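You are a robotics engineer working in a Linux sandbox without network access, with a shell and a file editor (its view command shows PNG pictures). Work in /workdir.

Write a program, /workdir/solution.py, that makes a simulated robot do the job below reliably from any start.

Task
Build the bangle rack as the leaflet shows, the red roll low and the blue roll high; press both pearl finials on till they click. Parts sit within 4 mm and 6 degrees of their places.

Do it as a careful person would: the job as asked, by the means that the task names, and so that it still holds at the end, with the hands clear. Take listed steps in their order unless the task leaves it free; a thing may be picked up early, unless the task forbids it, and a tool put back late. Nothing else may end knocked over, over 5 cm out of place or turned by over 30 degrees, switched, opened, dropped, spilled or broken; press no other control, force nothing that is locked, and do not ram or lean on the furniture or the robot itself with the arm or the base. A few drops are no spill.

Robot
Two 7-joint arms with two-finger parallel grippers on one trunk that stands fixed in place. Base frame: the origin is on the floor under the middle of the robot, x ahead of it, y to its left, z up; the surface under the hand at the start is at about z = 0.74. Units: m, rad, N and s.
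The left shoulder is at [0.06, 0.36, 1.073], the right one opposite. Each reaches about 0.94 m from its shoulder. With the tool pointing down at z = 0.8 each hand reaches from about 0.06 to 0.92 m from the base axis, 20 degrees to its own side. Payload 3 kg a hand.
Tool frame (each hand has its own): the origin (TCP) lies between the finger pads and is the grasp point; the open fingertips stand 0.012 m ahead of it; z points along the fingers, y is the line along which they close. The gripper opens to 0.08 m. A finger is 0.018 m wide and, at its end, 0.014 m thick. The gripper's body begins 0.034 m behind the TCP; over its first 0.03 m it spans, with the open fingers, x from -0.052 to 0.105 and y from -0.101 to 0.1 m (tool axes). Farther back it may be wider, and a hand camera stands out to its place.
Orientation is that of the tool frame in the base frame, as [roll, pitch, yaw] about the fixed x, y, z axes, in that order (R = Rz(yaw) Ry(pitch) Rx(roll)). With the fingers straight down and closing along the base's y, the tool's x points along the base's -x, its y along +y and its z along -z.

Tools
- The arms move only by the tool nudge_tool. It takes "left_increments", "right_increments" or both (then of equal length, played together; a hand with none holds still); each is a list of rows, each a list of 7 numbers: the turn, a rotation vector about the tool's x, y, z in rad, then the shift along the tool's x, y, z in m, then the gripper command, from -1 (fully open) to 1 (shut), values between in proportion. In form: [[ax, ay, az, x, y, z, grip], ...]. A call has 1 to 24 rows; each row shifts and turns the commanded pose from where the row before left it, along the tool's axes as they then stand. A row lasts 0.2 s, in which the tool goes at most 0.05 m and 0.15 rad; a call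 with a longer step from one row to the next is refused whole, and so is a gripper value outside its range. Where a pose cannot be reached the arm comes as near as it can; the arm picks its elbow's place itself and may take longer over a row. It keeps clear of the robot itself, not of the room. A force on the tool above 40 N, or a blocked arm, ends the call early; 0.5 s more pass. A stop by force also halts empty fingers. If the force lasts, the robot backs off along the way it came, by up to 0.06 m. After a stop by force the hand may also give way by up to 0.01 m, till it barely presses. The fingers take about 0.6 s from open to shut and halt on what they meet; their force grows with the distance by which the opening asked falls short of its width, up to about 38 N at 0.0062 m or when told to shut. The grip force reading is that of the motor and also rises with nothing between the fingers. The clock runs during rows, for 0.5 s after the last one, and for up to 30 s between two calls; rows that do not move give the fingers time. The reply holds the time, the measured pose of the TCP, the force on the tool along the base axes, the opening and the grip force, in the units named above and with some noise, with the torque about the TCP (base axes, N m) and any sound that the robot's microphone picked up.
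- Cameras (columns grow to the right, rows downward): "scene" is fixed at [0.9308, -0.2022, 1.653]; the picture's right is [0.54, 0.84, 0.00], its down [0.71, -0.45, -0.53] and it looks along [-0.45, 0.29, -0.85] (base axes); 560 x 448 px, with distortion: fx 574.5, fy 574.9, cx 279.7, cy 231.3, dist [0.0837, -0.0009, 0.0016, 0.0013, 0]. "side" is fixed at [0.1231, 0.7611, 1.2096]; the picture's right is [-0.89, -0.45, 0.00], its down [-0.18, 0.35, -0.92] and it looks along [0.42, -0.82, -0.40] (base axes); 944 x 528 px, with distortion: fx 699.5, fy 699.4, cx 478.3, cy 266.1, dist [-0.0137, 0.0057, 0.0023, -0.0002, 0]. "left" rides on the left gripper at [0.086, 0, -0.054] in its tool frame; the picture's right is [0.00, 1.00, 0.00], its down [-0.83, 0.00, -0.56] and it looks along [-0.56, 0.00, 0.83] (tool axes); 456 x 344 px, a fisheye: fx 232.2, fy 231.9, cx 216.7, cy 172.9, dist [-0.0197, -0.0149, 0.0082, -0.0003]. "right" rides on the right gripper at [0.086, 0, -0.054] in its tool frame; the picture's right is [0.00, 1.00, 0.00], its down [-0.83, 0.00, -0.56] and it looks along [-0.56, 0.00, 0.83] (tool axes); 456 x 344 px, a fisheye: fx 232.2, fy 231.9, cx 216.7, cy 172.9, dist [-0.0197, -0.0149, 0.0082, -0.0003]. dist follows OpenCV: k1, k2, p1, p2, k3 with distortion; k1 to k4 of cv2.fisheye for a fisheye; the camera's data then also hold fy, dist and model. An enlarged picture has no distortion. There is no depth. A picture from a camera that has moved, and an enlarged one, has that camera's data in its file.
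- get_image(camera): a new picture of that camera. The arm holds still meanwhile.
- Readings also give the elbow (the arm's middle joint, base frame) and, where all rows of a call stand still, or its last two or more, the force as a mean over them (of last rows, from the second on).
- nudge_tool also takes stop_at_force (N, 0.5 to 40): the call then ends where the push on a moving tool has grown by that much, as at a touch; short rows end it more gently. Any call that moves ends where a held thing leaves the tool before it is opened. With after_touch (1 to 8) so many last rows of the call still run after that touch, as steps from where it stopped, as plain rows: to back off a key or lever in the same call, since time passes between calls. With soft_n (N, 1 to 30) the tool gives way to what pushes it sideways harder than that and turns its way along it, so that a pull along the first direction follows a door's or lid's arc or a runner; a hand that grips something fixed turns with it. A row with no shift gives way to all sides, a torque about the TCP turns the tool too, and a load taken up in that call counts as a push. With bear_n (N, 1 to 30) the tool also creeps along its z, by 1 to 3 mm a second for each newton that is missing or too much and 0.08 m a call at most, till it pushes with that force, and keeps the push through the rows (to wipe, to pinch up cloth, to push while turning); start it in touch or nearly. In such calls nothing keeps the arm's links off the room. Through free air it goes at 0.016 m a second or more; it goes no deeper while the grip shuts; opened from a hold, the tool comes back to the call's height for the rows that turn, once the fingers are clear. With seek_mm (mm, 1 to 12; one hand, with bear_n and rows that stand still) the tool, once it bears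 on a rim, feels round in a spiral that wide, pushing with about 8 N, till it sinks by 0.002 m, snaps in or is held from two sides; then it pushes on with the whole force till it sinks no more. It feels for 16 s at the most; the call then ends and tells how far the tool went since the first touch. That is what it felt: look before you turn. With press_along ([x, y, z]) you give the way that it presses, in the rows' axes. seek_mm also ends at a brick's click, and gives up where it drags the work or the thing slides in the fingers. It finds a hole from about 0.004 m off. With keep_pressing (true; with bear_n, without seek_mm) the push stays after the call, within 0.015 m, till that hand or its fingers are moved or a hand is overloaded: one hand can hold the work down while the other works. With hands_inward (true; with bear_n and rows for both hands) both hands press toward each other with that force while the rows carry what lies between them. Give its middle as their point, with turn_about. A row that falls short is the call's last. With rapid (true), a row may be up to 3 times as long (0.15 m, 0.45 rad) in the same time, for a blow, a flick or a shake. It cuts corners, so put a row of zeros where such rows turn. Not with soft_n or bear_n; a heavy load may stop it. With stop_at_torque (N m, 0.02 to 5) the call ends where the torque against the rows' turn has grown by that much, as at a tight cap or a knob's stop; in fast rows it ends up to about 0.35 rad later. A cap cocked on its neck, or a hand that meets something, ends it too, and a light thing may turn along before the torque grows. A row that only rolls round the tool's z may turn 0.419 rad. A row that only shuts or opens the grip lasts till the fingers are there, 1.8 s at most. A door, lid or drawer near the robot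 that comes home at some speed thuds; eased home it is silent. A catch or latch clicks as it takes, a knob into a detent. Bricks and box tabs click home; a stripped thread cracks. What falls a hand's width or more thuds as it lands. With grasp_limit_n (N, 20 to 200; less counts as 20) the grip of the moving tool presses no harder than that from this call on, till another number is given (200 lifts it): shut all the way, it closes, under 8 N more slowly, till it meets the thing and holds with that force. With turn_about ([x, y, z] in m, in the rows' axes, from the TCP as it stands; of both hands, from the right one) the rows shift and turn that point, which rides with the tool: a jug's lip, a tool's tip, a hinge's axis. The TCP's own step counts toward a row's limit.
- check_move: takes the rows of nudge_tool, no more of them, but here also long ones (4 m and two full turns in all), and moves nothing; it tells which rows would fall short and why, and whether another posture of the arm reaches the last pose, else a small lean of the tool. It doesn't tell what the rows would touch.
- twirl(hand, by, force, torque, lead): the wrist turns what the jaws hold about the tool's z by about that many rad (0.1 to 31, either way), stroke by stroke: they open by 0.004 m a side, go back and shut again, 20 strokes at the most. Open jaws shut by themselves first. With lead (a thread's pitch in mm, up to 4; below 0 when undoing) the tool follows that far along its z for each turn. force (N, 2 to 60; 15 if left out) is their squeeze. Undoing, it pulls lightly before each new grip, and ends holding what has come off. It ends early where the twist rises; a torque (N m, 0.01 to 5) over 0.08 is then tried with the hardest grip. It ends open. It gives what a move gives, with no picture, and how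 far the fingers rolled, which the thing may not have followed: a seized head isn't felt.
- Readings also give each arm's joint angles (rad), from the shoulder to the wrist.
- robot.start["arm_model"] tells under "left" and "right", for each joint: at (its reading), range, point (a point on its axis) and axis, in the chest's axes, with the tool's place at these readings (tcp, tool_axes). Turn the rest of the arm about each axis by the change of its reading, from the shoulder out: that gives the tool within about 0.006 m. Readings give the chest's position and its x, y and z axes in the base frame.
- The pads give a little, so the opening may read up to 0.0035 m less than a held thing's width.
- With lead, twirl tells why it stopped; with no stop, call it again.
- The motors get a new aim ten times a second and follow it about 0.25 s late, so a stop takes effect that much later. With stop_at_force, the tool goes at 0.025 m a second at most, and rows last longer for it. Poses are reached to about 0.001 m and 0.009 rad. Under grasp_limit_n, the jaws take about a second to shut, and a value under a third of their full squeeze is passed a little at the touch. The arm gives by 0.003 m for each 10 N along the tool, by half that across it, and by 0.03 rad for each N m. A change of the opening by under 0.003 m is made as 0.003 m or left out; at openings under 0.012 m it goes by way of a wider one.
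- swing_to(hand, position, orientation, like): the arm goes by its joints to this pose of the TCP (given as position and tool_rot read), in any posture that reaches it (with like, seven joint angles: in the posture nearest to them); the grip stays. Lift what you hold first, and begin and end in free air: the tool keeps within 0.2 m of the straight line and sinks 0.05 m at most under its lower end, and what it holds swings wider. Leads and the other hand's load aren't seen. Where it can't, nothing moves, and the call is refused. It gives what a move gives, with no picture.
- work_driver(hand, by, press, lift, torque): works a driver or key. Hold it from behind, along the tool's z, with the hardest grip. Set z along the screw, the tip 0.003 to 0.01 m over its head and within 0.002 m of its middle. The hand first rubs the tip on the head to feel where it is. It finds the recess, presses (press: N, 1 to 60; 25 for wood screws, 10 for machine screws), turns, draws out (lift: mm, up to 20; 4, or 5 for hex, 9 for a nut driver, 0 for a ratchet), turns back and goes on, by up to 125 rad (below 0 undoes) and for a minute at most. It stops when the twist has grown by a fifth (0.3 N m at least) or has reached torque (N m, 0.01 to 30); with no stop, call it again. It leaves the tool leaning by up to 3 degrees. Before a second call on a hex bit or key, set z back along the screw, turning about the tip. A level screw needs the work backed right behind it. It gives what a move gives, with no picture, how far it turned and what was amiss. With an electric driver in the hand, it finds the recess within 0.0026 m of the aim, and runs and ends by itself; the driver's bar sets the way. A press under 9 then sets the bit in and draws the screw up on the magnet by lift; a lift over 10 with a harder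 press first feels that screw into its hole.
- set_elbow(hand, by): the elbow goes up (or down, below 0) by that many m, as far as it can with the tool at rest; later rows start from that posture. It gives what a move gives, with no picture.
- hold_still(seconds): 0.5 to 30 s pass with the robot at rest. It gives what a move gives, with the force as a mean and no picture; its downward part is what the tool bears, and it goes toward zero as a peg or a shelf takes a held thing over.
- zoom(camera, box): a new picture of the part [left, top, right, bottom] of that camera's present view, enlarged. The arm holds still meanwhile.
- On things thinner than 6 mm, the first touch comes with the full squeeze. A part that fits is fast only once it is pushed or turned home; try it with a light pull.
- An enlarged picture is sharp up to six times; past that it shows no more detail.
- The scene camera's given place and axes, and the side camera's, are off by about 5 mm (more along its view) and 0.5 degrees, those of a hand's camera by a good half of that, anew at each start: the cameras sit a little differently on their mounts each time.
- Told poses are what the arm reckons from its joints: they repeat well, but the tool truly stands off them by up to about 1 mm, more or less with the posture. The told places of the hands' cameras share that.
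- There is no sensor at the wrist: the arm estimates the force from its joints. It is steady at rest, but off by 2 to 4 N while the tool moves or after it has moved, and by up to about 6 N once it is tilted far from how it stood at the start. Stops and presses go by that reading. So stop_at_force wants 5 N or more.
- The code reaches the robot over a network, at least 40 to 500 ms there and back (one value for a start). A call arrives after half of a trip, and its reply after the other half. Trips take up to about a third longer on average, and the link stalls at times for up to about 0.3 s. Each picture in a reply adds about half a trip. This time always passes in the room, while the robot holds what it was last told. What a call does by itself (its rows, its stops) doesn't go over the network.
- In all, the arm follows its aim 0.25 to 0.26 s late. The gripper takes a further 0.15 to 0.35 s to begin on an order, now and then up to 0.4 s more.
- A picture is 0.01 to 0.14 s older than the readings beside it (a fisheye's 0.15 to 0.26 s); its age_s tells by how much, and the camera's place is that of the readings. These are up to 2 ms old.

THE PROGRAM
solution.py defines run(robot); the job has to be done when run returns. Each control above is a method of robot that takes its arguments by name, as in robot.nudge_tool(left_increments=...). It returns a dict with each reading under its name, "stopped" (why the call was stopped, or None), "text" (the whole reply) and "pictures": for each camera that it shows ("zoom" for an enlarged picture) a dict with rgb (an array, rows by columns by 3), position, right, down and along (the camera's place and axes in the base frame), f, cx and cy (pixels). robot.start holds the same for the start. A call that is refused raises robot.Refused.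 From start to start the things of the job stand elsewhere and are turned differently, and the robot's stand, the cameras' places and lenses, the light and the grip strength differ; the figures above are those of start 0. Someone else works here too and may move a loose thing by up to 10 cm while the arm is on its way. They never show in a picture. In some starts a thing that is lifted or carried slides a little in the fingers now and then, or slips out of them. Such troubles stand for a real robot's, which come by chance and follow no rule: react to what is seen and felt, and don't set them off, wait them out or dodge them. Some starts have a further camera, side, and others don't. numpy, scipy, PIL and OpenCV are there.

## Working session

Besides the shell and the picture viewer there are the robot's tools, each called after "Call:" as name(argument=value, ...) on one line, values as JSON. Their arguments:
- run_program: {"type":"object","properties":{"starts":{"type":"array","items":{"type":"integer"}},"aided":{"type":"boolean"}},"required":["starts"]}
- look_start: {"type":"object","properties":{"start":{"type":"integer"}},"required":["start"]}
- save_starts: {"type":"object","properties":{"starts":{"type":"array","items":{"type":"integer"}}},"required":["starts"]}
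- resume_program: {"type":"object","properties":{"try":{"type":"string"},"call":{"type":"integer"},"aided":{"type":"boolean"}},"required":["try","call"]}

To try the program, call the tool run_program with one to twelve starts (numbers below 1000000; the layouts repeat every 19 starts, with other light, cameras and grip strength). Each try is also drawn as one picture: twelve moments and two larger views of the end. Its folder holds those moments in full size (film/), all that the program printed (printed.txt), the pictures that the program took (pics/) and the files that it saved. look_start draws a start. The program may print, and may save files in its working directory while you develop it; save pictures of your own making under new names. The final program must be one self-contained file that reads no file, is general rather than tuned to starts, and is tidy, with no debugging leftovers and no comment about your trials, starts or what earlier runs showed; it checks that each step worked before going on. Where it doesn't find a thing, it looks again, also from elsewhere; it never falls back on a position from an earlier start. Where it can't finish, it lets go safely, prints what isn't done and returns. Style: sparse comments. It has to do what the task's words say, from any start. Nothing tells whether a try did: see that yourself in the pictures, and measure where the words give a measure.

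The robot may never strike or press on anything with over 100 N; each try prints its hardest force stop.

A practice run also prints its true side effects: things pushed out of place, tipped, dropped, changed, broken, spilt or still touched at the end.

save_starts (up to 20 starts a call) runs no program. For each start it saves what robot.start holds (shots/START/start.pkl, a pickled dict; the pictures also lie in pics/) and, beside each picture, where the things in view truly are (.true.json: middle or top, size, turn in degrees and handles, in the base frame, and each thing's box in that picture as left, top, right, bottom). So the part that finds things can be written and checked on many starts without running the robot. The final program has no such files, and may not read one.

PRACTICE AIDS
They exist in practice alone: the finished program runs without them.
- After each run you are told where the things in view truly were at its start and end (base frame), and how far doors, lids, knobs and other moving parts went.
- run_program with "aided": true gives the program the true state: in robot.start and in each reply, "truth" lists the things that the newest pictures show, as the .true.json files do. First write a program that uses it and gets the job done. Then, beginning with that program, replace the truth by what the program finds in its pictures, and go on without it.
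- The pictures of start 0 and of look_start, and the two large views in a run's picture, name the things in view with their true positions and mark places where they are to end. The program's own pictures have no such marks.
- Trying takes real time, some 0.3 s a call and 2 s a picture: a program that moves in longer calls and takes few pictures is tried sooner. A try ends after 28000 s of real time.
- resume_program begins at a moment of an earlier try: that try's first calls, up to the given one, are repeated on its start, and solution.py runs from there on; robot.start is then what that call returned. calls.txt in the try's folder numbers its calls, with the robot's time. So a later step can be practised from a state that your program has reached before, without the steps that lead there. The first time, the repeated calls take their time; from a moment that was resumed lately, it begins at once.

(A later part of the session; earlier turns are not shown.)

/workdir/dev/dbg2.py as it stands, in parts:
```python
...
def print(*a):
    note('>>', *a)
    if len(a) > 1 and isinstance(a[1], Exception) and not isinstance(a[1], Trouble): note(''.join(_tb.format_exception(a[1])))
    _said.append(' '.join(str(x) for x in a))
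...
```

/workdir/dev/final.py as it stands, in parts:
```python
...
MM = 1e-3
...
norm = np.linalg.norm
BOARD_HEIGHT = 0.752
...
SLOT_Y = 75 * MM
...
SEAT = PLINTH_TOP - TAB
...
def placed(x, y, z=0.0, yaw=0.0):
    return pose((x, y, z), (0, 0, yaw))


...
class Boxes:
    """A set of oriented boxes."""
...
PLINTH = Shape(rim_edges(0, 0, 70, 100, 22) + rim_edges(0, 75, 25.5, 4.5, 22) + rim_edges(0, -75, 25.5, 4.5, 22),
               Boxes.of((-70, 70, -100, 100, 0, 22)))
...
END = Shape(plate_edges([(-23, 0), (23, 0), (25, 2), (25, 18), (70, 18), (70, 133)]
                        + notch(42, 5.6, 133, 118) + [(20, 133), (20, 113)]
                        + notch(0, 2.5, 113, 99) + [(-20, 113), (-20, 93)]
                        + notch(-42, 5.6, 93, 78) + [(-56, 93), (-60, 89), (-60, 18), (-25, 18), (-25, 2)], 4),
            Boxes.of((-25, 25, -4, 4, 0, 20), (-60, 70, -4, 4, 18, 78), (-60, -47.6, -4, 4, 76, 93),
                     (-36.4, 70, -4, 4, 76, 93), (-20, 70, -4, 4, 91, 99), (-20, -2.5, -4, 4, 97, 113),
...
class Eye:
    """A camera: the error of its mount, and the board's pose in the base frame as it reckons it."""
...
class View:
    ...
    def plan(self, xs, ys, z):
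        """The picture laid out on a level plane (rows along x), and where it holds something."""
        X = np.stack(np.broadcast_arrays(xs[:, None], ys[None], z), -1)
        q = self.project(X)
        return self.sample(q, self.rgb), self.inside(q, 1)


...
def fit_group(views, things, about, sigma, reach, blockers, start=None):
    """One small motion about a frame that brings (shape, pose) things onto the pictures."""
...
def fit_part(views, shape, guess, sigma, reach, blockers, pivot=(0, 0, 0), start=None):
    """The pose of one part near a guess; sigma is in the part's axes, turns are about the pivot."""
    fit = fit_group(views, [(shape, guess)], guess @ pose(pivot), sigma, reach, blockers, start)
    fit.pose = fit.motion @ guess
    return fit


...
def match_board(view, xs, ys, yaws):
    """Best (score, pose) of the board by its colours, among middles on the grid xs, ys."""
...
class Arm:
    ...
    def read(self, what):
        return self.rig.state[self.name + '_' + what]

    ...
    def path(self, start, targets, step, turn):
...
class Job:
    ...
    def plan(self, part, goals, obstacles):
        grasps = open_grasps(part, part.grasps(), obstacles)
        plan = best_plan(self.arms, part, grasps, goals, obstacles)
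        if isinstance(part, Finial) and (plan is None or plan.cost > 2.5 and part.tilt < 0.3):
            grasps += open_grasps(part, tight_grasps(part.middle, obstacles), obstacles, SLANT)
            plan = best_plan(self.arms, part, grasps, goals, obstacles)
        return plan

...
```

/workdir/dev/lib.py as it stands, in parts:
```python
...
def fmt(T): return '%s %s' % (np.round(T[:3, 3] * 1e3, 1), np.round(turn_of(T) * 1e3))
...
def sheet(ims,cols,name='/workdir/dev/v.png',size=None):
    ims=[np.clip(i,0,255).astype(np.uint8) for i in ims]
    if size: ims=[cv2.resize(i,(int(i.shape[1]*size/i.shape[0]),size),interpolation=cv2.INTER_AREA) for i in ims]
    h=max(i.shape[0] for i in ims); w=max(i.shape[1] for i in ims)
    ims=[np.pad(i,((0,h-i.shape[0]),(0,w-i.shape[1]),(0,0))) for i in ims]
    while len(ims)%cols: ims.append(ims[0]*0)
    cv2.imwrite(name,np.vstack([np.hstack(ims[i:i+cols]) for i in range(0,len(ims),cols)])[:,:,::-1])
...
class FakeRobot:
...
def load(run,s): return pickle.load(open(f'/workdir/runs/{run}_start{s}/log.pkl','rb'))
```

Call:
save_starts(starts=[3000,3001,3002,3003,3004,3005,3006,3007,3008,3009,3010,3011,3012,3013,3014,3015,3016,3017,3018,2003])

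```text
shots/3000: start.pkl, pics/000_scene.true.json, pics/000_right.true.json, pics/000_left.true.json, pics/000_side.true.json
shots/3001: start.pkl, pics/000_scene.true.json, pics/000_right.true.json, pics/000_left.true.json, pics/000_side.true.json
shots/3002: start.pkl, pics/000_scene.true.json, pics/000_right.true.json, pics/000_left.true.json, pics/000_side.true.json
shots/3003: start.pkl, pics/000_scene.true.json, pics/000_right.true.json, pics/000_left.true.json, pics/000_side.true.json
shots/3004: start.pkl, pics/000_scene.true.json, pics/000_right.true.json, pics/000_left.true.json, pics/000_side.true.json
shots/3005: start.pkl, pics/000_scene.true.json, pics/000_right.true.json, pics/000_left.true.json, pics/000_side.true.json
shots/3006: start.pkl, pics/000_scene.true.json, pics/000_right.true.json, pics/000_left.true.json, pics/000_side.true.json
shots/3007: start.pkl, pics/000_scene.true.json, pics/000_right.true.json, pics/000_left.true.json, pics/000_side.true.json
shots/3008: start.pkl, pics/000_scene.true.json, pics/000_right.true.json, pics/000_left.true.json, pics/000_side.true.json
shots/3009: start.pkl, pics/000_scene.true.json, pics/000_right.true.json, pics/000_left.true.json, pics/000_side.true.json
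shots/3010: start.pkl, pics/000_scene.true.json, pics/000_right.true.json, pics/000_left.true.json, pics/000_side.true.json
shots/3011: start.pkl, pics/000_scene.true.json, pics/000_right.true.json, pics/000_left.true.json, pics/000_side.true.json
shots/3012: start.pkl, pics/000_scene.true.json, pics/000_right.true.json, pics/000_left.true.json, pics/000_side.true.json
shots/3013: start.pkl, pics/000_scene.true.json, pics/000_right.true.json, pics/000_left.true.json, pics/000_side.true.json
shots/3014: start.pkl, pics/000_scene.true.json, pics/000_right.true.json, pics/000_left.true.json, pics/000_side.true.json
shots/3015: start.pkl, pics/000_scene.true.json, pics/000_right.true.json, pics/000_left.true.json, pics/000_side.true.json
shots/3016: start.pkl, pics/000_scene.true.json, pics/000_right.true.json, pics/000_left.true.json, pics/000_side.true.json
shots/3017: start.pkl, pics/000_scene.true.json, pics/000_right.true.json, pics/000_left.true.json, pics/000_side.true.json
shots/3018: start.pkl, pics/000_scene.true.json, pics/000_right.true.json, pics/000_left.true.json, pics/000_side.true.json
shots/2003: start.pkl, pics/000_scene.true.json, pics/000_right.true.json, pics/000_left.true.json, pics/000_side.true.json
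```

Call:
save_starts(starts=[3019,3020,3021,3022,3023,3024,3025,3026,3027,3028,3029,3030,3031,3032,3033,3034,3035,3036,3037,3038])

```text
shots/3019: start.pkl, pics/000_scene.true.json, pics/000_right.true.json, pics/000_left.true.json, pics/000_side.true.json
shots/3020: start.pkl, pics/000_scene.true.json, pics/000_right.true.json, pics/000_left.true.json, pics/000_side.true.json
shots/3021: start.pkl, pics/000_scene.true.json, pics/000_right.true.json, pics/000_left.true.json, pics/000_side.true.json
shots/3022: start.pkl, pics/000_scene.true.json, pics/000_right.true.json, pics/000_left.true.json, pics/000_side.true.json
shots/3023: start.pkl, pics/000_scene.true.json, pics/000_right.true.json, pics/000_left.true.json, pics/000_side.true.json
shots/3024: start.pkl, pics/000_scene.true.json, pics/000_right.true.json, pics/000_left.true.json, pics/000_side.true.json
shots/3025: start.pkl, pics/000_scene.true.json, pics/000_right.true.json, pics/000_left.true.json, pics/000_side.true.json
shots/3026: start.pkl, pics/000_scene.true.json, pics/000_right.true.json, pics/000_left.true.json, pics/000_side.true.json
shots/3027: start.pkl, pics/000_scene.true.json, pics/000_right.true.json, pics/000_left.true.json, pics/000_side.true.json
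shots/3028: start.pkl, pics/000_scene.true.json, pics/000_right.true.json, pics/000_left.true.json, pics/000_side.true.json
shots/3029: start.pkl, pics/000_scene.true.json, pics/000_right.true.json, pics/000_left.true.json, pics/000_side.true.json
shots/3030: start.pkl, pics/000_scene.true.json, pics/000_right.true.json, pics/000_left.true.json, pics/000_side.true.json
shots/3031: start.pkl, pics/000_scene.true.json, pics/000_right.true.json, pics/000_left.true.json, pics/000_side.true.json
shots/3032: start.pkl, pics/000_scene.true.json, pics/000_right.true.json, pics/000_left.true.json, pics/000_side.true.json
shots/3033: start.pkl, pics/000_scene.true.json, pics/000_right.true.json, pics/000_left.true.json, pics/000_side.true.json
shots/3034: start.pkl, pics/000_scene.true.json, pics/000_right.true.json, pics/000_left.true.json, pics/000_side.true.json
shots/3035: start.pkl, pics/000_scene.true.json, pics/000_right.true.json, pics/000_left.true.json, pics/000_side.true.json
shots/3036: start.pkl, pics/000_scene.true.json, pics/000_right.true.json, pics/000_left.true.json, pics/000_side.true.json
shots/3037: start.pkl, pics/000_scene.true.json, pics/000_right.true.json, pics/000_left.true.json, pics/000_side.true.json
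shots/3038: start.pkl, pics/000_scene.true.json, pics/000_right.true.json, pics/000_left.true.json, pics/000_side.true.json
```

Call:
save_starts(starts=[3039,3040,3041,3042,3043,3044,3045,3046,3047,3048,3049,3050,3051,3052,3053,3054,3055,3056,3057,3058])

```text
shots/3039: start.pkl, pics/000_scene.true.json, pics/000_right.true.json, pics/000_left.true.json, pics/000_side.true.json
shots/3040: start.pkl, pics/000_scene.true.json, pics/000_right.true.json, pics/000_left.true.json, pics/000_side.true.json
shots/3041: start.pkl, pics/000_scene.true.json, pics/000_right.true.json, pics/000_left.true.json, pics/000_side.true.json
shots/3042: start.pkl, pics/000_scene.true.json, pics/000_right.true.json, pics/000_left.true.json, pics/000_side.true.json
shots/3043: start.pkl, pics/000_scene.true.json, pics/000_right.true.json, pics/000_left.true.json, pics/000_side.true.json
shots/3044: start.pkl, pics/000_scene.true.json, pics/000_right.true.json, pics/000_left.true.json, pics/000_side.true.json
shots/3045: start.pkl, pics/000_scene.true.json, pics/000_right.true.json, pics/000_left.true.json, pics/000_side.true.json
shots/3046: start.pkl, pics/000_scene.true.json, pics/000_right.true.json, pics/000_left.true.json, pics/000_side.true.json
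shots/3047: start.pkl, pics/000_scene.true.json, pics/000_right.true.json, pics/000_left.true.json, pics/000_side.true.json
shots/3048: start.pkl, pics/000_scene.true.json, pics/000_right.true.json, pics/000_left.true.json, pics/000_side.true.json
shots/3049: start.pkl, pics/000_scene.true.json, pics/000_right.true.json, pics/000_left.true.json, pics/000_side.true.json
shots/3050: start.pkl, pics/000_scene.true.json, pics/000_right.true.json, pics/000_left.true.json, pics/000_side.true.json
shots/3051: start.pkl, pics/000_scene.true.json, pics/000_right.true.json, pics/000_left.true.json, pics/000_side.true.json
shots/3052: start.pkl, pics/000_scene.true.json, pics/000_right.true.json, pics/000_left.true.json, pics/000_side.true.json
shots/3053: start.pkl, pics/000_scene.true.json, pics/000_right.true.json, pics/000_left.true.json, pics/000_side.true.json
shots/3054: start.pkl, pics/000_scene.true.json, pics/000_right.true.json, pics/000_left.true.json, pics/000_side.true.json
shots/3055: start.pkl, pics/000_scene.true.json, pics/000_right.true.json, pics/000_left.true.json, pics/000_side.true.json
shots/3056: start.pkl, pics/000_scene.true.json, pics/000_right.true.json, pics/000_left.true.json, pics/000_side.true.json
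shots/3057: start.pkl, pics/000_scene.true.json, pics/000_right.true.json, pics/000_left.true.json, pics/000_side.true.json
shots/3058: start.pkl, pics/000_scene.true.json, pics/000_right.true.json, pics/000_left.true.json, pics/000_side.true.json
```

Call:
save_starts(starts=[3059,3060,3061,3062,3063,3064,3065,3066,3067,3068,3069,3070,3071,3072,3073,3074,3075,3076,3077,3078])

```text
shots/3059: start.pkl, pics/000_scene.true.json, pics/000_right.true.json, pics/000_left.true.json, pics/000_side.true.json
shots/3060: start.pkl, pics/000_scene.true.json, pics/000_right.true.json, pics/000_left.true.json, pics/000_side.true.json
shots/3061: start.pkl, pics/000_scene.true.json, pics/000_right.true.json, pics/000_left.true.json, pics/000_side.true.json
shots/3062: start.pkl, pics/000_scene.true.json, pics/000_right.true.json, pics/000_left.true.json, pics/000_side.true.json
shots/3063: start.pkl, pics/000_scene.true.json, pics/000_right.true.json, pics/000_left.true.json, pics/000_side.true.json
shots/3064: start.pkl, pics/000_scene.true.json, pics/000_right.true.json, pics/000_left.true.json, pics/000_side.true.json
shots/3065: start.pkl, pics/000_scene.true.json, pics/000_right.true.json, pics/000_left.true.json, pics/000_side.true.json
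shots/3066: start.pkl, pics/000_scene.true.json, pics/000_right.true.json, pics/000_left.true.json, pics/000_side.true.json
shots/3067: start.pkl, pics/000_scene.true.json, pics/000_right.true.json, pics/000_left.true.json, pics/000_side.true.json
shots/3068: start.pkl, pics/000_scene.true.json, pics/000_right.true.json, pics/000_left.true.json, pics/000_side.true.json
shots/3069: start.pkl, pics/000_scene.true.json, pics/000_right.true.json, pics/000_left.true.json, pics/000_side.true.json
shots/3070: start.pkl, pics/000_scene.true.json, pics/000_right.true.json, pics/000_left.true.json, pics/000_side.true.json
shots/3071: start.pkl, pics/000_scene.true.json, pics/000_right.true.json, pics/000_left.true.json, pics/000_side.true.json
shots/3072: start.pkl, pics/000_scene.true.json, pics/000_right.true.json, pics/000_left.true.json, pics/000_side.true.json
shots/3073: start.pkl, pics/000_scene.true.json, pics/000_right.true.json, pics/000_left.true.json, pics/000_side.true.json
shots/3074: start.pkl, pics/000_scene.true.json, pics/000_right.true.json, pics/000_left.true.json, pics/000_side.true.json
shots/3075: start.pkl, pics/000_scene.true.json, pics/000_right.true.json, pics/000_left.true.json, pics/000_side.true.json
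shots/3076: start.pkl, pics/000_scene.true.json, pics/000_right.true.json, pics/000_left.true.json, pics/000_side.true.json
shots/3077: start.pkl, pics/000_scene.true.json, pics/000_right.true.json, pics/000_left.true.json, pics/000_side.true.json
shots/3078: start.pkl, pics/000_scene.true.json, pics/000_right.true.json, pics/000_left.true.json, pics/000_side.true.json
```

```bash
cd /workdir/dev; cat > t62.py <<'E'
from lib import *
import os
from multiprocessing import Pool
xs, ys, yaws = np.arange(0.3, 0.8, 0.004), np.arange(-0.3, 0.3, 0.004), np.radians(range(-40, 41, 4))
def one(n):
    st=FakeRobot(n).start
    P=None
    for f in glob.glob(f'/workdir/shots/{n}/pics/*.true.json'):
        for t in json.load(open(f))['things']:
            if t['name']=='rack plinth': P=np.array(t['centre'][:2])
    out='%5d L%2d '%(n,n%19)
    for c in ('scene','left','right'):
        eye=Eye(c,st['pictures'][c]); eye.board=placed(0,0,BOARD_HEIGHT)
        s,T=match_board(View(eye,st['pictures'][c]),xs,ys,yaws)
        e=norm(T[:2,3]-P)*1e3
        out+='| %.2f %4.0f%s '%(s,e,'*' if e>25 else ' ')
    return out+str(np.round(st['pictures']['scene']['position'],2))+str(np.round(np.array(st['left_position'])[:2]-P,2))
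if __name__=='__main__':
    cv2.setNumThreads(1)
    with Pool(os.cpu_count()) as p:
        for l in p.map(one,sorted(int(d) for d in os.listdir('../shots'))): print(l)
E
nproc; time python3 t62.py
```

```text
2
    0 L 0 | 0.67   15  | 0.90    7  | 0.75   20  [ 0.93 -0.2   1.65][0.   0.17]
    1 L 1 | 0.94    2  | 0.84    8  | 0.80    4  [0.31 0.05 1.76][0.04 0.25]
    2 L 2 | 0.74   18  | 0.88    4  | 0.80   18  [ 0.34 -0.03  1.81][-0.08  0.07]
    3 L 3 | 0.94    8  | 0.87    7  | 0.78    4  [ 0.53 -0.08  1.75][-0.13  0.12]
    4 L 4 | 0.92   10  | 0.51    4  | 0.51   56* [0.07 0.12 1.79][0.22 0.15]
    5 L 5 | 0.93   12  | 0.57    2  | 0.88    2  [0.2  0.08 1.72][0.18 0.22]
    6 L 6 | 0.92    9  | 0.90    6  | 0.76    6  [ 0.36 -0.12  1.75][-0.06  0.14]
    7 L 7 | 0.93    8  | 0.85    0  | 0.81    4  [0.1  0.03 1.73][0.01 0.19]
    8 L 8 | 0.89   12  | 0.80    7  | 0.72    4  [ 0.24 -0.08  2.17][-0.16  0.12]
    9 L 9 | 0.81    8  | 0.82    4  | 0.74   12  [0.57 0.02 1.76][-0.06  0.16]
   10 L10 | 0.93    8  | 0.89    9  | 0.78    9  [ 0.42 -0.31  1.71][0.  0.2]
   11 L11 | 0.85    8  | 0.82    7  | 0.73   14  [ 0.23 -0.12  1.71][0.01 0.22]
   12 L12 | 0.93    2  | 0.54    4  | 0.66    8  [0.15 0.1  1.76][0.19 0.24]
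   13 L13 | 0.94   13  | 0.86    0  | 0.84    8  [0.49 0.   1.76][-0.11  0.13]
   14 L14 | 0.87    4  | 0.90    6  | 0.84    8  [ 0.77 -0.14  1.77][-0.06  0.14]
   15 L15 | 0.92    2  | 0.85    8  | 0.76   10  [ 0.43 -0.13  1.77][-0.13  0.15]
   16 L16 | 0.92   16  | 0.88    4  | 0.86    2  [0.65 0.02 1.74][-0.03  0.18]
   17 L17 | 0.91    2  | 0.83    4  | 0.88    8  [0.38 0.15 1.8 ][-0.17  0.22]
   18 L18 | 0.91   12  | 0.85    4  | 0.75   16  [ 0.1  -0.06  1.69][0.05 0.22]
 2003 L 8 | 0.59   76* | 0.78    2  | 0.74    4  [1.   0.69 1.4 ][0.01 0.26]
 3000 L17 | 0.86    8  | 0.86    4  | 0.85    7  [0.39 0.27 1.77][-0.15  0.2 ]
 3001 L18 | 0.93    4  | 0.82    4  | 0.90    4  [0.14 0.06 1.71][0.03 0.25]
 3002 L 0 | 0.92   10  | 0.80    2  | 0.79   20  [ 0.2  -0.1   1.78][0.04 0.16]
 3003 L 1 | 0.91   16  | 0.89    7  | 0.87    8  [ 0.17 -0.04  1.69][0.03 0.24]
 3004 L 2 | 0.92   12  | 0.90    2  | 0.77    7  [0.84 0.12 2.08][-0.08  0.08]
 3005 L 3 | 0.89    4  | 0.88    4  | 0.77    4  [ 0.51 -0.09  2.1 ][-0.06  0.11]
 3006 L 4 | 0.95   16  | 0.64    8  | 0.84    2  [0.3  0.11 1.84][0.18 0.19]
 3007 L 5 | 0.93    6  | 0.85    4  | 0.76   18  [ 0.24 -0.11  1.73][0.04 0.15]
 3008 L 6 | 0.92   14  | 0.88    6  | 0.81    9  [ 0.72 -0.13  1.73][-0.08  0.15]
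 3009 L 7 | 0.92    9  | 0.87    8  | 0.72   12  [ 0.24 -0.19  1.8 ][0.03 0.11]
 3010 L 8 | 0.93   16  | 0.84   11  | 0.79   10  [ 0.4  -0.05  1.85][-0.23  0.11]
 3011 L 9 | 0.82    4  | 0.79    6  | 0.76   13  [ 0.71 -0.06  1.78][-0.02  0.15]
 3012 L10 | 0.93    6  | 0.77    4  | 0.83    6  [0.37 0.05 1.74][0.06 0.26]
 3013 L11 | 0.88    7  | 0.68    6  | 0.82    6  [ 0.19 -0.03  1.7 ][0.07 0.18]
 3014 L12 | 0.92    2  | 0.49    8  | 0.80    2  [0.11 0.17 1.71][0.22 0.17]
 3015 L13 | 0.90    8  | 0.86    4  | 0.78    6  [0.61 0.22 1.7 ][-0.18  0.11]
 3016 L14 | 0.92    7  | 0.89    2  | 0.81   12  [ 0.69 -0.23  1.78][-0.06  0.13]
 3017 L15 | 0.93    6  | 0.76   12  | 0.83    6  [ 0.41 -0.22  1.76][-0.    0.28]
 3018 L16 | 0.94    2  | 0.88    2  | 0.88    4  [ 0.61 -0.05  1.74][-0.07  0.18]
 3019 L17 | 0.47  342* | 0.87    4  | 0.82    4  [ 0.38 -0.32  1.76][-0.   0.2]
 3020 L18 | 0.94    9  | 0.68   12  | 0.73    4  [0.25 0.13 1.73][0.02 0.31]
 3021 L 0 | 0.90    8  | 0.77    7  | 0.86    8  [0.11 0.07 1.75][-0.02  0.24]
 3022 L 1 | 0.93    2  | 0.82    4  | 0.88    4  [0.32 0.02 1.73][-0.04  0.25]
 3023 L 2 | 0.94   11  | 0.69    2  | 0.67    7  [ 0.17 -0.02  1.8 ][0.11 0.19]
 3024 L 3 | 0.93    2  | 0.88    4  | 0.83    4  [ 0.69 -0.25  2.07][-0.02  0.18]
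 3025 L 4 | 0.95   18  | 0.67    2  | 0.78   12  [0.24 0.08 1.84][0.16 0.18]
 3026 L 5 | 0.92   15  | 0.62    4  | 0.77   22  [ 0.24 -0.13  1.73][0.17 0.18]
 3027 L 6 | 0.93    4  | 0.87    0  | 0.87    6  [ 0.3  -0.05  1.75][0.02 0.14]
 3028 L 7 | 0.89   18  | 0.81    0  | 0.73   20  [ 0.45 -0.02  2.14][0.07 0.12]
 3029 L 8 | 0.93   13  | 0.88    4  | 0.85    8  [ 0.32 -0.09  1.83][0.02 0.17]
 3030 L 9 | 0.83   11  | 0.81    4  | 0.77   12  [ 0.67 -0.08  1.73][-0.07  0.23]
 3031 L10 | 0.89   14  | 0.85    6  | 0.86    6  [ 0.24 -0.18  1.71][-0.18  0.11]
 3032 L11 | 0.86    6  | 0.51   11  | 0.83    6  [0.16 0.05 1.71][0.08 0.25]
 3033 L12 | 0.93    8  | 0.60   12  | 0.86    8  [0.13 0.07 1.73][0.13 0.21]
 3034 L13 | 0.94    9  | 0.80    9  | 0.87    6  [ 0.36 -0.08  1.75][0.06 0.18]
 3035 L14 | 0.93   13  | 0.87    4  | 0.82   10  [ 0.67 -0.22  1.79][-0.13  0.1 ]
 3036 L15 | 0.87   10  | 0.88    6  | 0.82    2  [0.41 0.09 1.76][-0.14  0.2 ]
 3037 L16 | 0.92    4  | 0.81    8  | 0.91    2  [0.3  0.17 1.74][-0.08  0.24]
 3038 L17 | 0.93    4  | 0.48  127* | 0.77    8  [0.54 0.35 1.98][-0.19  0.7 ]
 3039 L18 | 0.91    6  | 0.79    8  | 0.84    9  [0.14 0.07 1.71][0.03 0.24]
 3040 L 0 | 0.90    7  | 0.87    2  | 0.85    4  [ 0.15 -0.21  1.75][-0.03  0.15]
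 3041 L 1 | 0.92    4  | 0.74    4  | 0.89    4  [0.2  0.07 1.71][0.03 0.26]
 3042 L 2 | 0.92   10  | 0.71    2  | 0.85   14  [0.16 0.01 1.76][0.14 0.18]
 3043 L 3 | 0.90    4  | 0.88    6  | 0.71   12  [ 0.75 -0.14  1.69][-0.06  0.13]
 3044 L 4 | 0.93    7  | 0.70    4  | 0.55    4  [ 0.15 -0.2   1.78][0.12 0.15]
 3045 L 5 | 0.93    2  | 0.63    7  | 0.88    6  [ 0.25 -0.    1.73][0.11 0.17]
 3046 L 6 | 0.93    8  | 0.91    6  | 0.85    9  [ 0.34 -0.07  1.75][-0.05  0.19]
 3047 L 7 | 0.92   11  | 0.83    6  | 0.83    4  [ 0.16 -0.03  1.75][0.1 0.2]
 3048 L 8 | 0.94   12  | 0.85    8  | 0.78    4  [ 0.42 -0.15  1.85][0.02 0.18]
 3049 L 9 | 0.87    4  | 0.71    7  | 0.79    8  [0.28 0.11 2.14][0.09 0.24]
 3050 L10 | 0.92   13  | 0.70    0  | 0.77   16  [ 0.28 -0.06  1.73][0.07 0.2 ]
 3051 L11 | 0.88   16  | 0.85    2  | 0.78    4  [ 0.1  -0.21  2.03][0.02 0.2 ]
 3052 L12 | 0.94   11  | 0.40   12  | 0.85    8  [0.09 0.12 1.72][0.16 0.26]
 3053 L13 | 0.94    9  | 0.87    4  | 0.78    6  [ 0.4  -0.31  1.72][-0.11  0.13]
 3054 L14 | 0.93   11  | 0.90    2  | 0.79   10  [ 0.27 -0.14  1.78][0.03 0.16]
 3055 L15 | 0.94   13  | 0.86    8  | 0.82    4  [ 0.68 -0.03  1.78][-0.12  0.22]
 3056 L16 | 0.91   13  | 0.88    4  | 0.74    7  [ 0.15 -0.04  1.7 ][-0.08  0.23]
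 3057 L17 | 0.95   13  | 0.89    8  | 0.80    8  [0.61 0.09 1.82][-0.03  0.19]
 3058 L18 | 0.93    9  | 0.53   16  | 0.67    6  [0.25 0.18 1.72][0.06 0.27]
 3059 L 0 | 0.89    2  | 0.82    2  | 0.76    8  [ 0.13 -0.02  1.76][0.09 0.2 ]
 3060 L 1 | 0.93    6  | 0.83    8  | 0.86    4  [0.32 0.02 1.73][-0.11  0.25]
 3061 L 2 | 0.92    4  | 0.90    6  | 0.81    6  [ 0.04 -0.05  2.09][0.04 0.17]
 3062 L 3 | 0.92   13  | 0.85    2  | 0.81    8  [ 0.46 -0.37  2.06][0.05 0.17]
 3063 L 4 | 0.91    7  | 0.83    2  | 0.71   24  [ 0.06 -0.08  1.78][0.04 0.2 ]
 3064 L 5 | 0.93    2  | 0.74    4  | 0.79    6  [ 0.2  -0.06  1.73][0.06 0.19]
 3065 L 6 | 0.90    9  | 0.82    0  | 0.83    8  [0.19 0.1  1.71][0.04 0.19]
 3066 L 7 | 0.91   12  | 0.70   11  | 0.82    4  [0.08 0.09 1.73][0.1  0.24]
 3067 L 8 | 0.93    8  | 0.89    4  | 0.78    2  [ 0.34 -0.07  1.84][0.03 0.19]
 3068 L 9 | 0.82   13  | 0.80    6  | 0.83    8  [0.72 0.01 1.73][-0.    0.16]
 3069 L10 | 0.93    8  | 0.85    9  | 0.84    0  [ 0.8  -0.01  2.07][-0.11  0.11]
 3070 L11 | 0.87   12  | 0.87    2  | 0.81    6  [ 0.21 -0.09  1.7 ][0.02 0.19]
 3071 L12 | 0.93    7  | 0.64    4  | 0.81    8  [ 0.14 -0.05  1.74][0.13 0.25]
 3072 L13 | 0.91   11  | 0.87    4  | 0.73    8  [ 0.23 -0.11  1.7 ][-0.07  0.16]
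 3073 L14 | 0.90   12  | 0.87    7  | 0.79    4  [ 0.15 -0.14  1.74][-0.13  0.12]
 3074 L15 | 0.94    7  | 0.80   16  | 0.76    2  [ 0.45 -0.07  1.78][-0.03  0.26]
 3075 L16 | 0.60   16  | 0.84    8  | 0.87    4  [ 0.97 -0.34  1.47][-0.05  0.24]
 3076 L17 | 0.86   11  | 0.82    8  | 0.86    8  [0.34 0.22 1.77][-0.17  0.18]
 3077 L18 | 0.93    4  | 0.70   12  | 0.68    9  [0.24 0.21 1.72][0.06 0.3 ]
 3078 L 0 | 0.92    4  | 0.78    4  | 0.71   13  [ 0.18 -0.12  1.77][0.11 0.18]
real	0m36.892s
user	1m8.583s
sys	0m0.816s
```

```bash
cd /workdir/dev; cat > t63.py <<'E'
from lib import *
import os
rows=[]
for n in sorted(int(d) for d in os.listdir('../shots')):
    st=FakeRobot(n).start
    rows.append([n,*st['left_position'],*st['left_tool_rot'],*st['right_position'],*st['right_tool_rot'],*st['chest position'],st['left_width'],len(st['pictures'])])
r=np.array(rows); 
for c in (4,6,10,12): r[:,c]=np.abs(r[:,c])
np.set_printoptions(precision=2)
print(r[:,1:].min(0)); print(r[:,1:].max(0)); m=np.median(r,0); print(m[1:])
for x in r:
    if np.abs(x-m)[1:].max()>0.2: print(x)
ims=[]
for n in (3038,3019,3075):
    st=FakeRobot(n).start
    ims+=[st['pictures'][c]['rgb'] for c in ('scene','left','right')]
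sheet(ims,3,size=330)
E
python3 t63.py
```

```text
[ 0.4   0.04  1.    3.14 -0.    3.13  0.41 -0.43  0.99  3.14 -0.    3.14 -0.   -0.    1.07  0.08  4.  ]
[ 0.67  0.74  1.1   3.14  0.    3.14  0.66 -0.12  1.1   3.14  0.    3.14  0.    0.    1.07  0.08  4.  ]
[ 0.53  0.2   1.05  3.14  0.    3.14  0.52 -0.26  1.05  3.14  0.    3.14  0.    0.    1.07  0.08  4.  ]
[3038.      0.45    0.74    1.01    3.14    0.      3.14    0.48   -0.24    1.03    3.14    0.      3.14   -0.     -0.      1.07    0.08    4.  ]
```

View /workdir/dev/v.png

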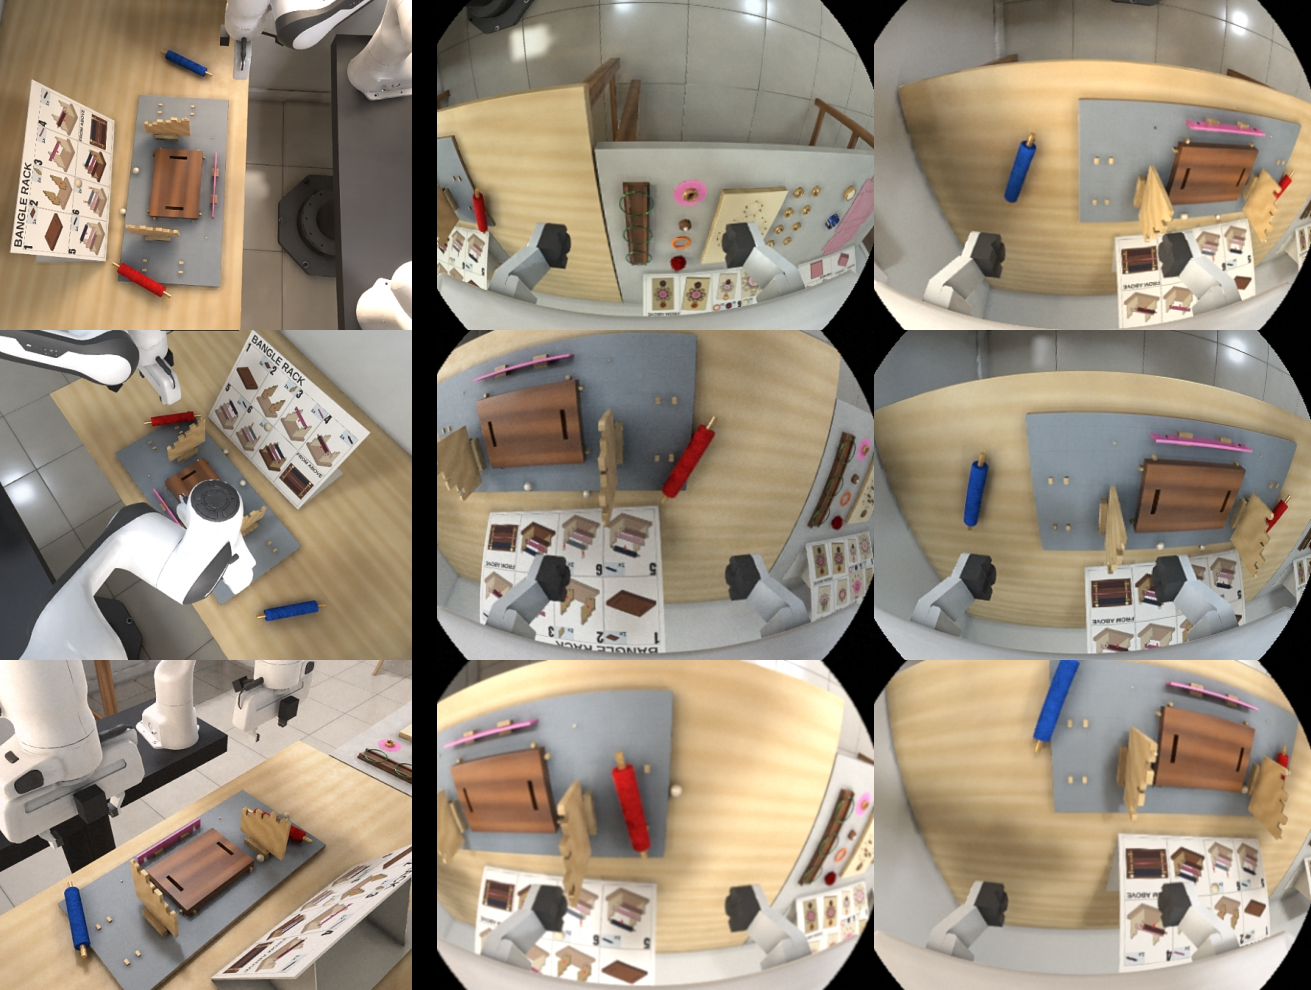

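```bash
cd /workdir/dev; cat ../runs/029_start2011/pics/012_zoom.json; cat > t64.py <<'E'
from lib import *
from PIL import Image
L=load('030',2011); fin=L[-1]['arms']
eyes={}
for n in('left','right'):
    e=Eye(n,None); e.board,e.mount=fin[n][3],fin[n][4]; eyes[n]=e
import os
calls=open('../runs/029_start2011/calls.txt').read().splitlines()
for f in sorted(glob.glob('../runs/029_start2011/pics/*.json')):
    j=json.load(open(f)); 
    if 'scene' in f or 'side' in f or '000_' in f: continue
    j['rgb']=np.array(Image.open(f[:-4]+'png'))
    best=None
    for n in eyes:
        v=View(eyes[n],j)
        fit=fit_part([v],PLINTH,np.eye(4),[.004,.004,.0005,.001,.001,.01],4*MM,Boxes())
        if fit.count>60 and (best is None or fit.share>best[0].share): best=fit,n
    if best and best[0].share>0.4: print(os.path.basename(f),best[1],'%.2f'%best[0].share,best[0].count,fmt(best[0].pose),np.round(v.place*1e3))
E
python3 t64.py
```

```text
008_left.json left 0.94 304 [-0.3 -0.2 -0.2] [-0.  0. -1.] [-88.  63. 261.]
009_zoom.json left 0.97 304 [-0.1  0.2  0.1] [-0.  0.  1.] [-88.  63. 261.]
013_zoom.json left 0.95 304 [-0.4  0.1 -0.1] [ 0.  0. -1.] [-97. -56. 261.]
017_zoom.json left 0.98 304 [-1.9 -0.3  0. ] [-0. -0.  0.] [ 58.  11. 269.]
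021_zoom.json left 0.97 304 [-0.7 -0.8  0.2] [-0.  0.  1.] [-38.  94. 259.]
024_zoom.json left 0.88 304 [-0.6 -0.9 -0.1] [-1.  0.  0.] [ -9. 211. 218.]
038_left.json left 0.99 304 [-0.2 -0.8 -0.2] [-0. -0. -0.] [ -3.  87. 342.]
041_left.json left 0.84 304 [-0.2 -0.7 -0.1] [ 0.  0. -2.] [-74. 316. 342.]
046_right.json right 0.98 304 [-0.5 -0.6 -0.4] [-0.  0.  0.] [-86. -58. 258.]
047_zoom.json right 0.99 304 [-0.  -0.1 -0.1] [-0.  0. -1.] [-86. -58. 258.]
051_zoom.json right 0.93 304 [-0.2 -0.4  0.2] [-0.  0.  1.] [-87.  57. 259.]
055_zoom.json right 0.99 304 [-0.5 -2.   0.1] [-0. -0. -1.] [ 68. -22. 270.]
059_zoom.json right 1.00 304 [-1.1 -0.7 -0.2] [ 0.  0. -1.] [-32. -98. 260.]
062_zoom.json right 0.76 304 [-1.  -0.4 -0.1] [ 0. -0. -1.] [  -5. -215.  220.]
076_right.json right 0.97 304 [-0.2 -1.2 -0.3] [-0. -0. -0.] [  2. -82. 342.]
079_right.json right 0.77 304 [ 0.1 -2.4 -0.3] [-0.  0.  1.] [ -68. -312.  341.]
110_zoom.json left 0.81 218 [-0.6 -1.7  0.4] [-0. -0.  0.] [  5. 320. 283.]
116_zoom.json left 0.97 116 [-2.5 -0.8 -0.1] [-0. -0. -0.] [226. 145. 284.]
123_zoom.json left 0.99 99 [-0.3 -0.  -0.1] [-0.  0.  1.] [-43. 152. 189.]
130_zoom.json left 0.99 96 [-0.2 -0.3 -0. ] [ 0. -0.  1.] [-37. 153. 174.]
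133_zoom.json left 0.71 167 [-0.7  0.2  0.2] [-0. -0.  0.] [-78.  78. 187.]
134_zoom.json left 0.53 86 [-0.   0.3  0. ] [-0. -0.  1.] [-78.  78. 187.]
141_zoom.json left 0.68 145 [-0.8  0.3  0. ] [-0.  0.  2.] [-78.  78. 149.]
150_zoom.json left 0.69 304 [-0.1 -1.4  0.7] [-1.  0.  3.] [-34. 245. 289.]
155_zoom.json left 0.45 140 [-1.6  1.3 -0.3] [-0.  0.  0.] [-40. -96. 289.]
174_zoom.json right 0.97 150 [-0.8 -1.7 -0.2] [ 0. -0.  2.] [ 121. -153.  190.]
181_zoom.json right 0.96 159 [-0.5 -1.6 -0.2] [-0. -0.  0.] [ 115. -154.  175.]
185_zoom.json right 0.63 145 [-0.7  0.3  0. ] [-0. -0.  1.] [-76. -73. 186.]
187_zoom.json right 0.73 175 [-0.2  0.3 -0.5] [-0.  0.  1.] [-76. -73. 186.]
193_zoom.json left 0.67 138 [ 7.8 -3.4  0.2] [-0. -0. -2.] [-75. -72. 149.]
202_zoom.json right 0.49 304 [-0.6 -0.7 -0.2] [-0. -0. -1.] [ -34. -238.  285.]
207_zoom.json right 0.45 142 [ 0.1 -1.4  0. ] [-0.  0. -1.] [-34.  88. 284.]
213_zoom.json right 0.85 87 [-1.1 -0.3 -0.1] [-0. -0. -2.] [ -69. -164.  226.]
219_zoom.json right 0.66 273 [-0.4 -0.2 -0.1] [-0. -0.  0.] [-273.  -43.  225.]
225_zoom.json right 0.45 132 [-1.2 -0.8  0.1] [ 0. -0.  0.] [-114. -106.  121.]
232_zoom.json left 0.52 103 [ 2.  -2.8 -0.1] [ 0. -0. -5.] [-114. -105.  107.]
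235_zoom.json right 0.45 248 [-1.1 -0.3 -0.4] [-0. -0. -1.] [  -3. -106.  214.]
236_zoom.json right 0.45 227 [-1.1 -0.5 -0.4] [-0.  0. -1.] [  -3. -106.  214.]
250_zoom.json right 0.45 304 [-0.2 -0.4  0.1] [-0. -0. -0.] [-169.    1.  314.]
253_zoom.json right 0.60 257 [ 0.1 -1.3 -0.1] [ 0. -0.  1.] [145. -84. 315.]
259_zoom.json right 0.61 110 [ 2.6  7.8 -0.1] [-0. -0. -2.] [-13. 398. 235.]
282_zoom.json left 0.42 299 [-2.  -1.   0.1] [ 0. -0. -1.] [-72.  93. 184.]
289_zoom.json left 0.54 291 [-1.7 -0.7 -0.4] [0. 0. 1.] [-71.  93. 139.]
297_zoom.json left 0.57 304 [-0.3  0.  -0.1] [0. 0. 1.] [-213.   48.  302.]
303_zoom.json left 0.61 154 [ 2.3 -1.   0.3] [-0.  0.  1.] [112.  84. 303.]
341_zoom.json left 0.64 174 [-4.4 -2.1 -0. ] [-0.  0.  2.] [-121.  -43.  338.]
344_zoom.json right 0.51 304 [-1.4 -1.8  0.6] [-0.  1. -0.] [211.  -2. 337.]
407_zoom.json right 0.46 87 [ 5.1 -2.4 -0.1] [ 0. -0.  1.] [141. 119. 233.]
417_zoom.json right 0.46 90 [ 1.7 -2.7 -0.1] [-0. -0.  1.] [142. 118. 230.]
427_zoom.json right 0.44 91 [ 0.6 -2.9 -0. ] [0. 0. 1.] [142. 118. 229.]
502_zoom.json left 0.42 304 [-1.3 -0.5  0.2] [-0.  0.  7.] [-13.  16. 341.]cat: ../runs/029_start2011/pics/012_zoom.json: No such file or directory
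```

```bash
cd /workdir/dev; cat > t65.py <<'E'
from lib import *
from PIL import Image
L=load('030',2011); fin=L[-1]['arms']
eyes={}
for n in('left','right'):
    e=Eye(n,None); e.board,e.mount=fin[n][3],fin[n][4]; eyes[n]=e
import os
things=[(END,placed(0,s*SLOT_Y,SEAT)) for s in(1,-1)]
for f in sorted(glob.glob('../runs/029_start2011/pics/*.json')):
    j=json.load(open(f)); k=int(os.path.basename(f)[:3])
    if 'scene' in f or 'side' in f or k<200: continue
    j['rgb']=np.array(Image.open(f[:-4]+'png'))
    best=None
    for n in eyes:
        v=View(eyes[n],j)
        fit=fit_group([v],things,placed(0,0,.07),[.004,.004,.0005,.001,.001,.01],4*MM,PLINTH.boxes)
        if fit.count>40 and (best is None or fit.share>best[0].share): best=fit,n,v
    if best and best[0].share>0.35: print(os.path.basename(f),best[1],'%.2f'%best[0].share,best[0].count,fmt(best[0].motion),np.round(v.place*1e3))
ims=[]
for name,n in(('038_left','left'),('502_zoom','left')):
    j=json.load(open(f'../runs/029_start2011/pics/{name}.json')); j['rgb']=np.array(Image.open(f'../runs/029_start2011/pics/{name}.png'))
    v=View(eyes[n],j)
    xs,ys=np.arange(-.15,.15,.0004),np.arange(-.13,.13,.0004)
    im=v.plan(xs,ys,0.013)[0].copy()
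    for x in(-.07,.07): im[np.abs(xs-x).argmin(),::4]=(0,255,0)
    ims.append(im)
sheet(ims,2)
E
python3 t65.py
```

```text
202_zoom.json right 0.88 303 [-1.1 -0.  -0.2] [-0. -0. -0.] [ -34. -238.  285.]
207_zoom.json right 0.94 220 [ 0.2 -1.4 -0. ] [-0.  0. -0.] [-34.  88. 284.]
213_zoom.json right 0.89 73 [-1.9 -0.5  0.2] [ 0.  0. -2.] [ -69. -164.  226.]
219_zoom.json right 0.84 166 [-1.1 -0.1  0.1] [ 0.  0. -1.] [-273.  -43.  225.]
225_zoom.json right 0.45 51 [-0.9 -0.3  0.2] [0. 0. 1.] [-114. -106.  121.]
235_zoom.json right 0.70 397 [-1.5 -0.3 -0.2] [ 0. -0. -0.] [  -3. -106.  214.]
236_zoom.json right 0.69 376 [-1.5 -0.2 -0.2] [ 0. -0. -0.] [  -3. -106.  214.]
242_zoom.json right 0.85 205 [-1.6 -0.3  0.2] [-0.  0.  1.] [  -4. -104.  166.]
250_zoom.json right 0.77 474 [-0.3 -0.2  0.1] [-0. -0. -0.] [-169.    1.  314.]
253_zoom.json right 0.72 273 [-2.1 -1.3  0. ] [0. 0. 0.] [145. -84. 315.]
282_zoom.json left 0.59 323 [-2.2 -0.8  0.3] [-0.  0. -0.] [-72.  93. 184.]
283_zoom.json left 0.56 359 [-2.1 -0.8  0.2] [-0.  0. -0.] [-72.  93. 184.]
289_zoom.json left 0.52 163 [-2.2 -0.3 -0.1] [-0.  0. -0.] [-71.  93. 139.]
297_zoom.json left 0.70 446 [-0.5  0.1  0.4] [-1. -0.  1.] [-213.   48.  302.]
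303_zoom.json left 0.67 141 [-1.8 -0.6  0.4] [-0.  0.  4.] [112.  84. 303.]
327_zoom.json right 0.49 334 [-1.7 -0.3 -0.1] [ 0. -0. -1.] [ 39. -93. 230.]
328_zoom.json right 0.51 393 [-1.8 -0.4 -0.2] [-0.  0. -1.] [ 39. -93. 230.]
334_zoom.json right 0.60 203 [-1.7 -0.3 -0.1] [-0. -0.  0.] [ 38. -93. 187.]
341_zoom.json right 0.72 353 [-0.8 -0.5  0.3] [0. 0. 1.] [-121.  -43.  338.]
344_zoom.json right 0.80 458 [-1.1 -1.7  0.4] [ 0.  0. -1.] [211.  -2. 337.]
372_zoom.json left 0.62 42 [-3.2 -2.3  0. ] [ 0. -0.  3.] [ 35. 250. 101.]
406_zoom.json left 0.38 73 [-1.5 -0.2 -0. ] [-0.  0. -2.] [141. 119. 233.]
407_zoom.json left 0.66 106 [-5.1 -0.6 -0. ] [-0. -0.  9.] [141. 119. 233.]
413_zoom.json right 0.37 87 [ 2.4 -1.7  0.1] [-0. -0. -4.] [142. 118. 218.]
416_zoom.json left 0.45 77 [-5.1 -0.3 -0. ] [-0.  0.  1.] [142. 118. 230.]
417_zoom.json right 0.60 115 [ 3.  -2.3  0.1] [-0. -0.  0.] [142. 118. 230.]
423_zoom.json left 0.38 79 [-5.1 -0.4  0. ] [0. 0. 6.] [142. 118. 217.]
426_zoom.json left 0.40 77 [-4.9 -0.5 -0. ] [-0.  0.  3.] [142. 118. 229.]
427_zoom.json left 0.61 116 [-4.9 -0.8  0. ] [-0. -0.  9.] [142. 118. 229.]
450_zoom.json left 0.84 56 [-4.1  0.3  0. ] [ 0. -0.  6.] [168. -44. 307.]
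455_zoom.json left 0.76 45 [-3.5  1.2 -0. ] [-0. -0.  4.] [-28. -64. 309.]
459_zoom.json left 0.77 47 [-2.5 -1.   0. ] [ 0. -0.  3.] [-21. 216. 308.]
487_zoom.json left 0.70 71 [-2.2  0.8 -0. ] [-0.  0.  1.] [-22. -25. 233.]
502_zoom.json left 0.63 425 [-1.6 -0.5 -0.4] [-0. -0.  7.] [-13.  16. 341.]
```

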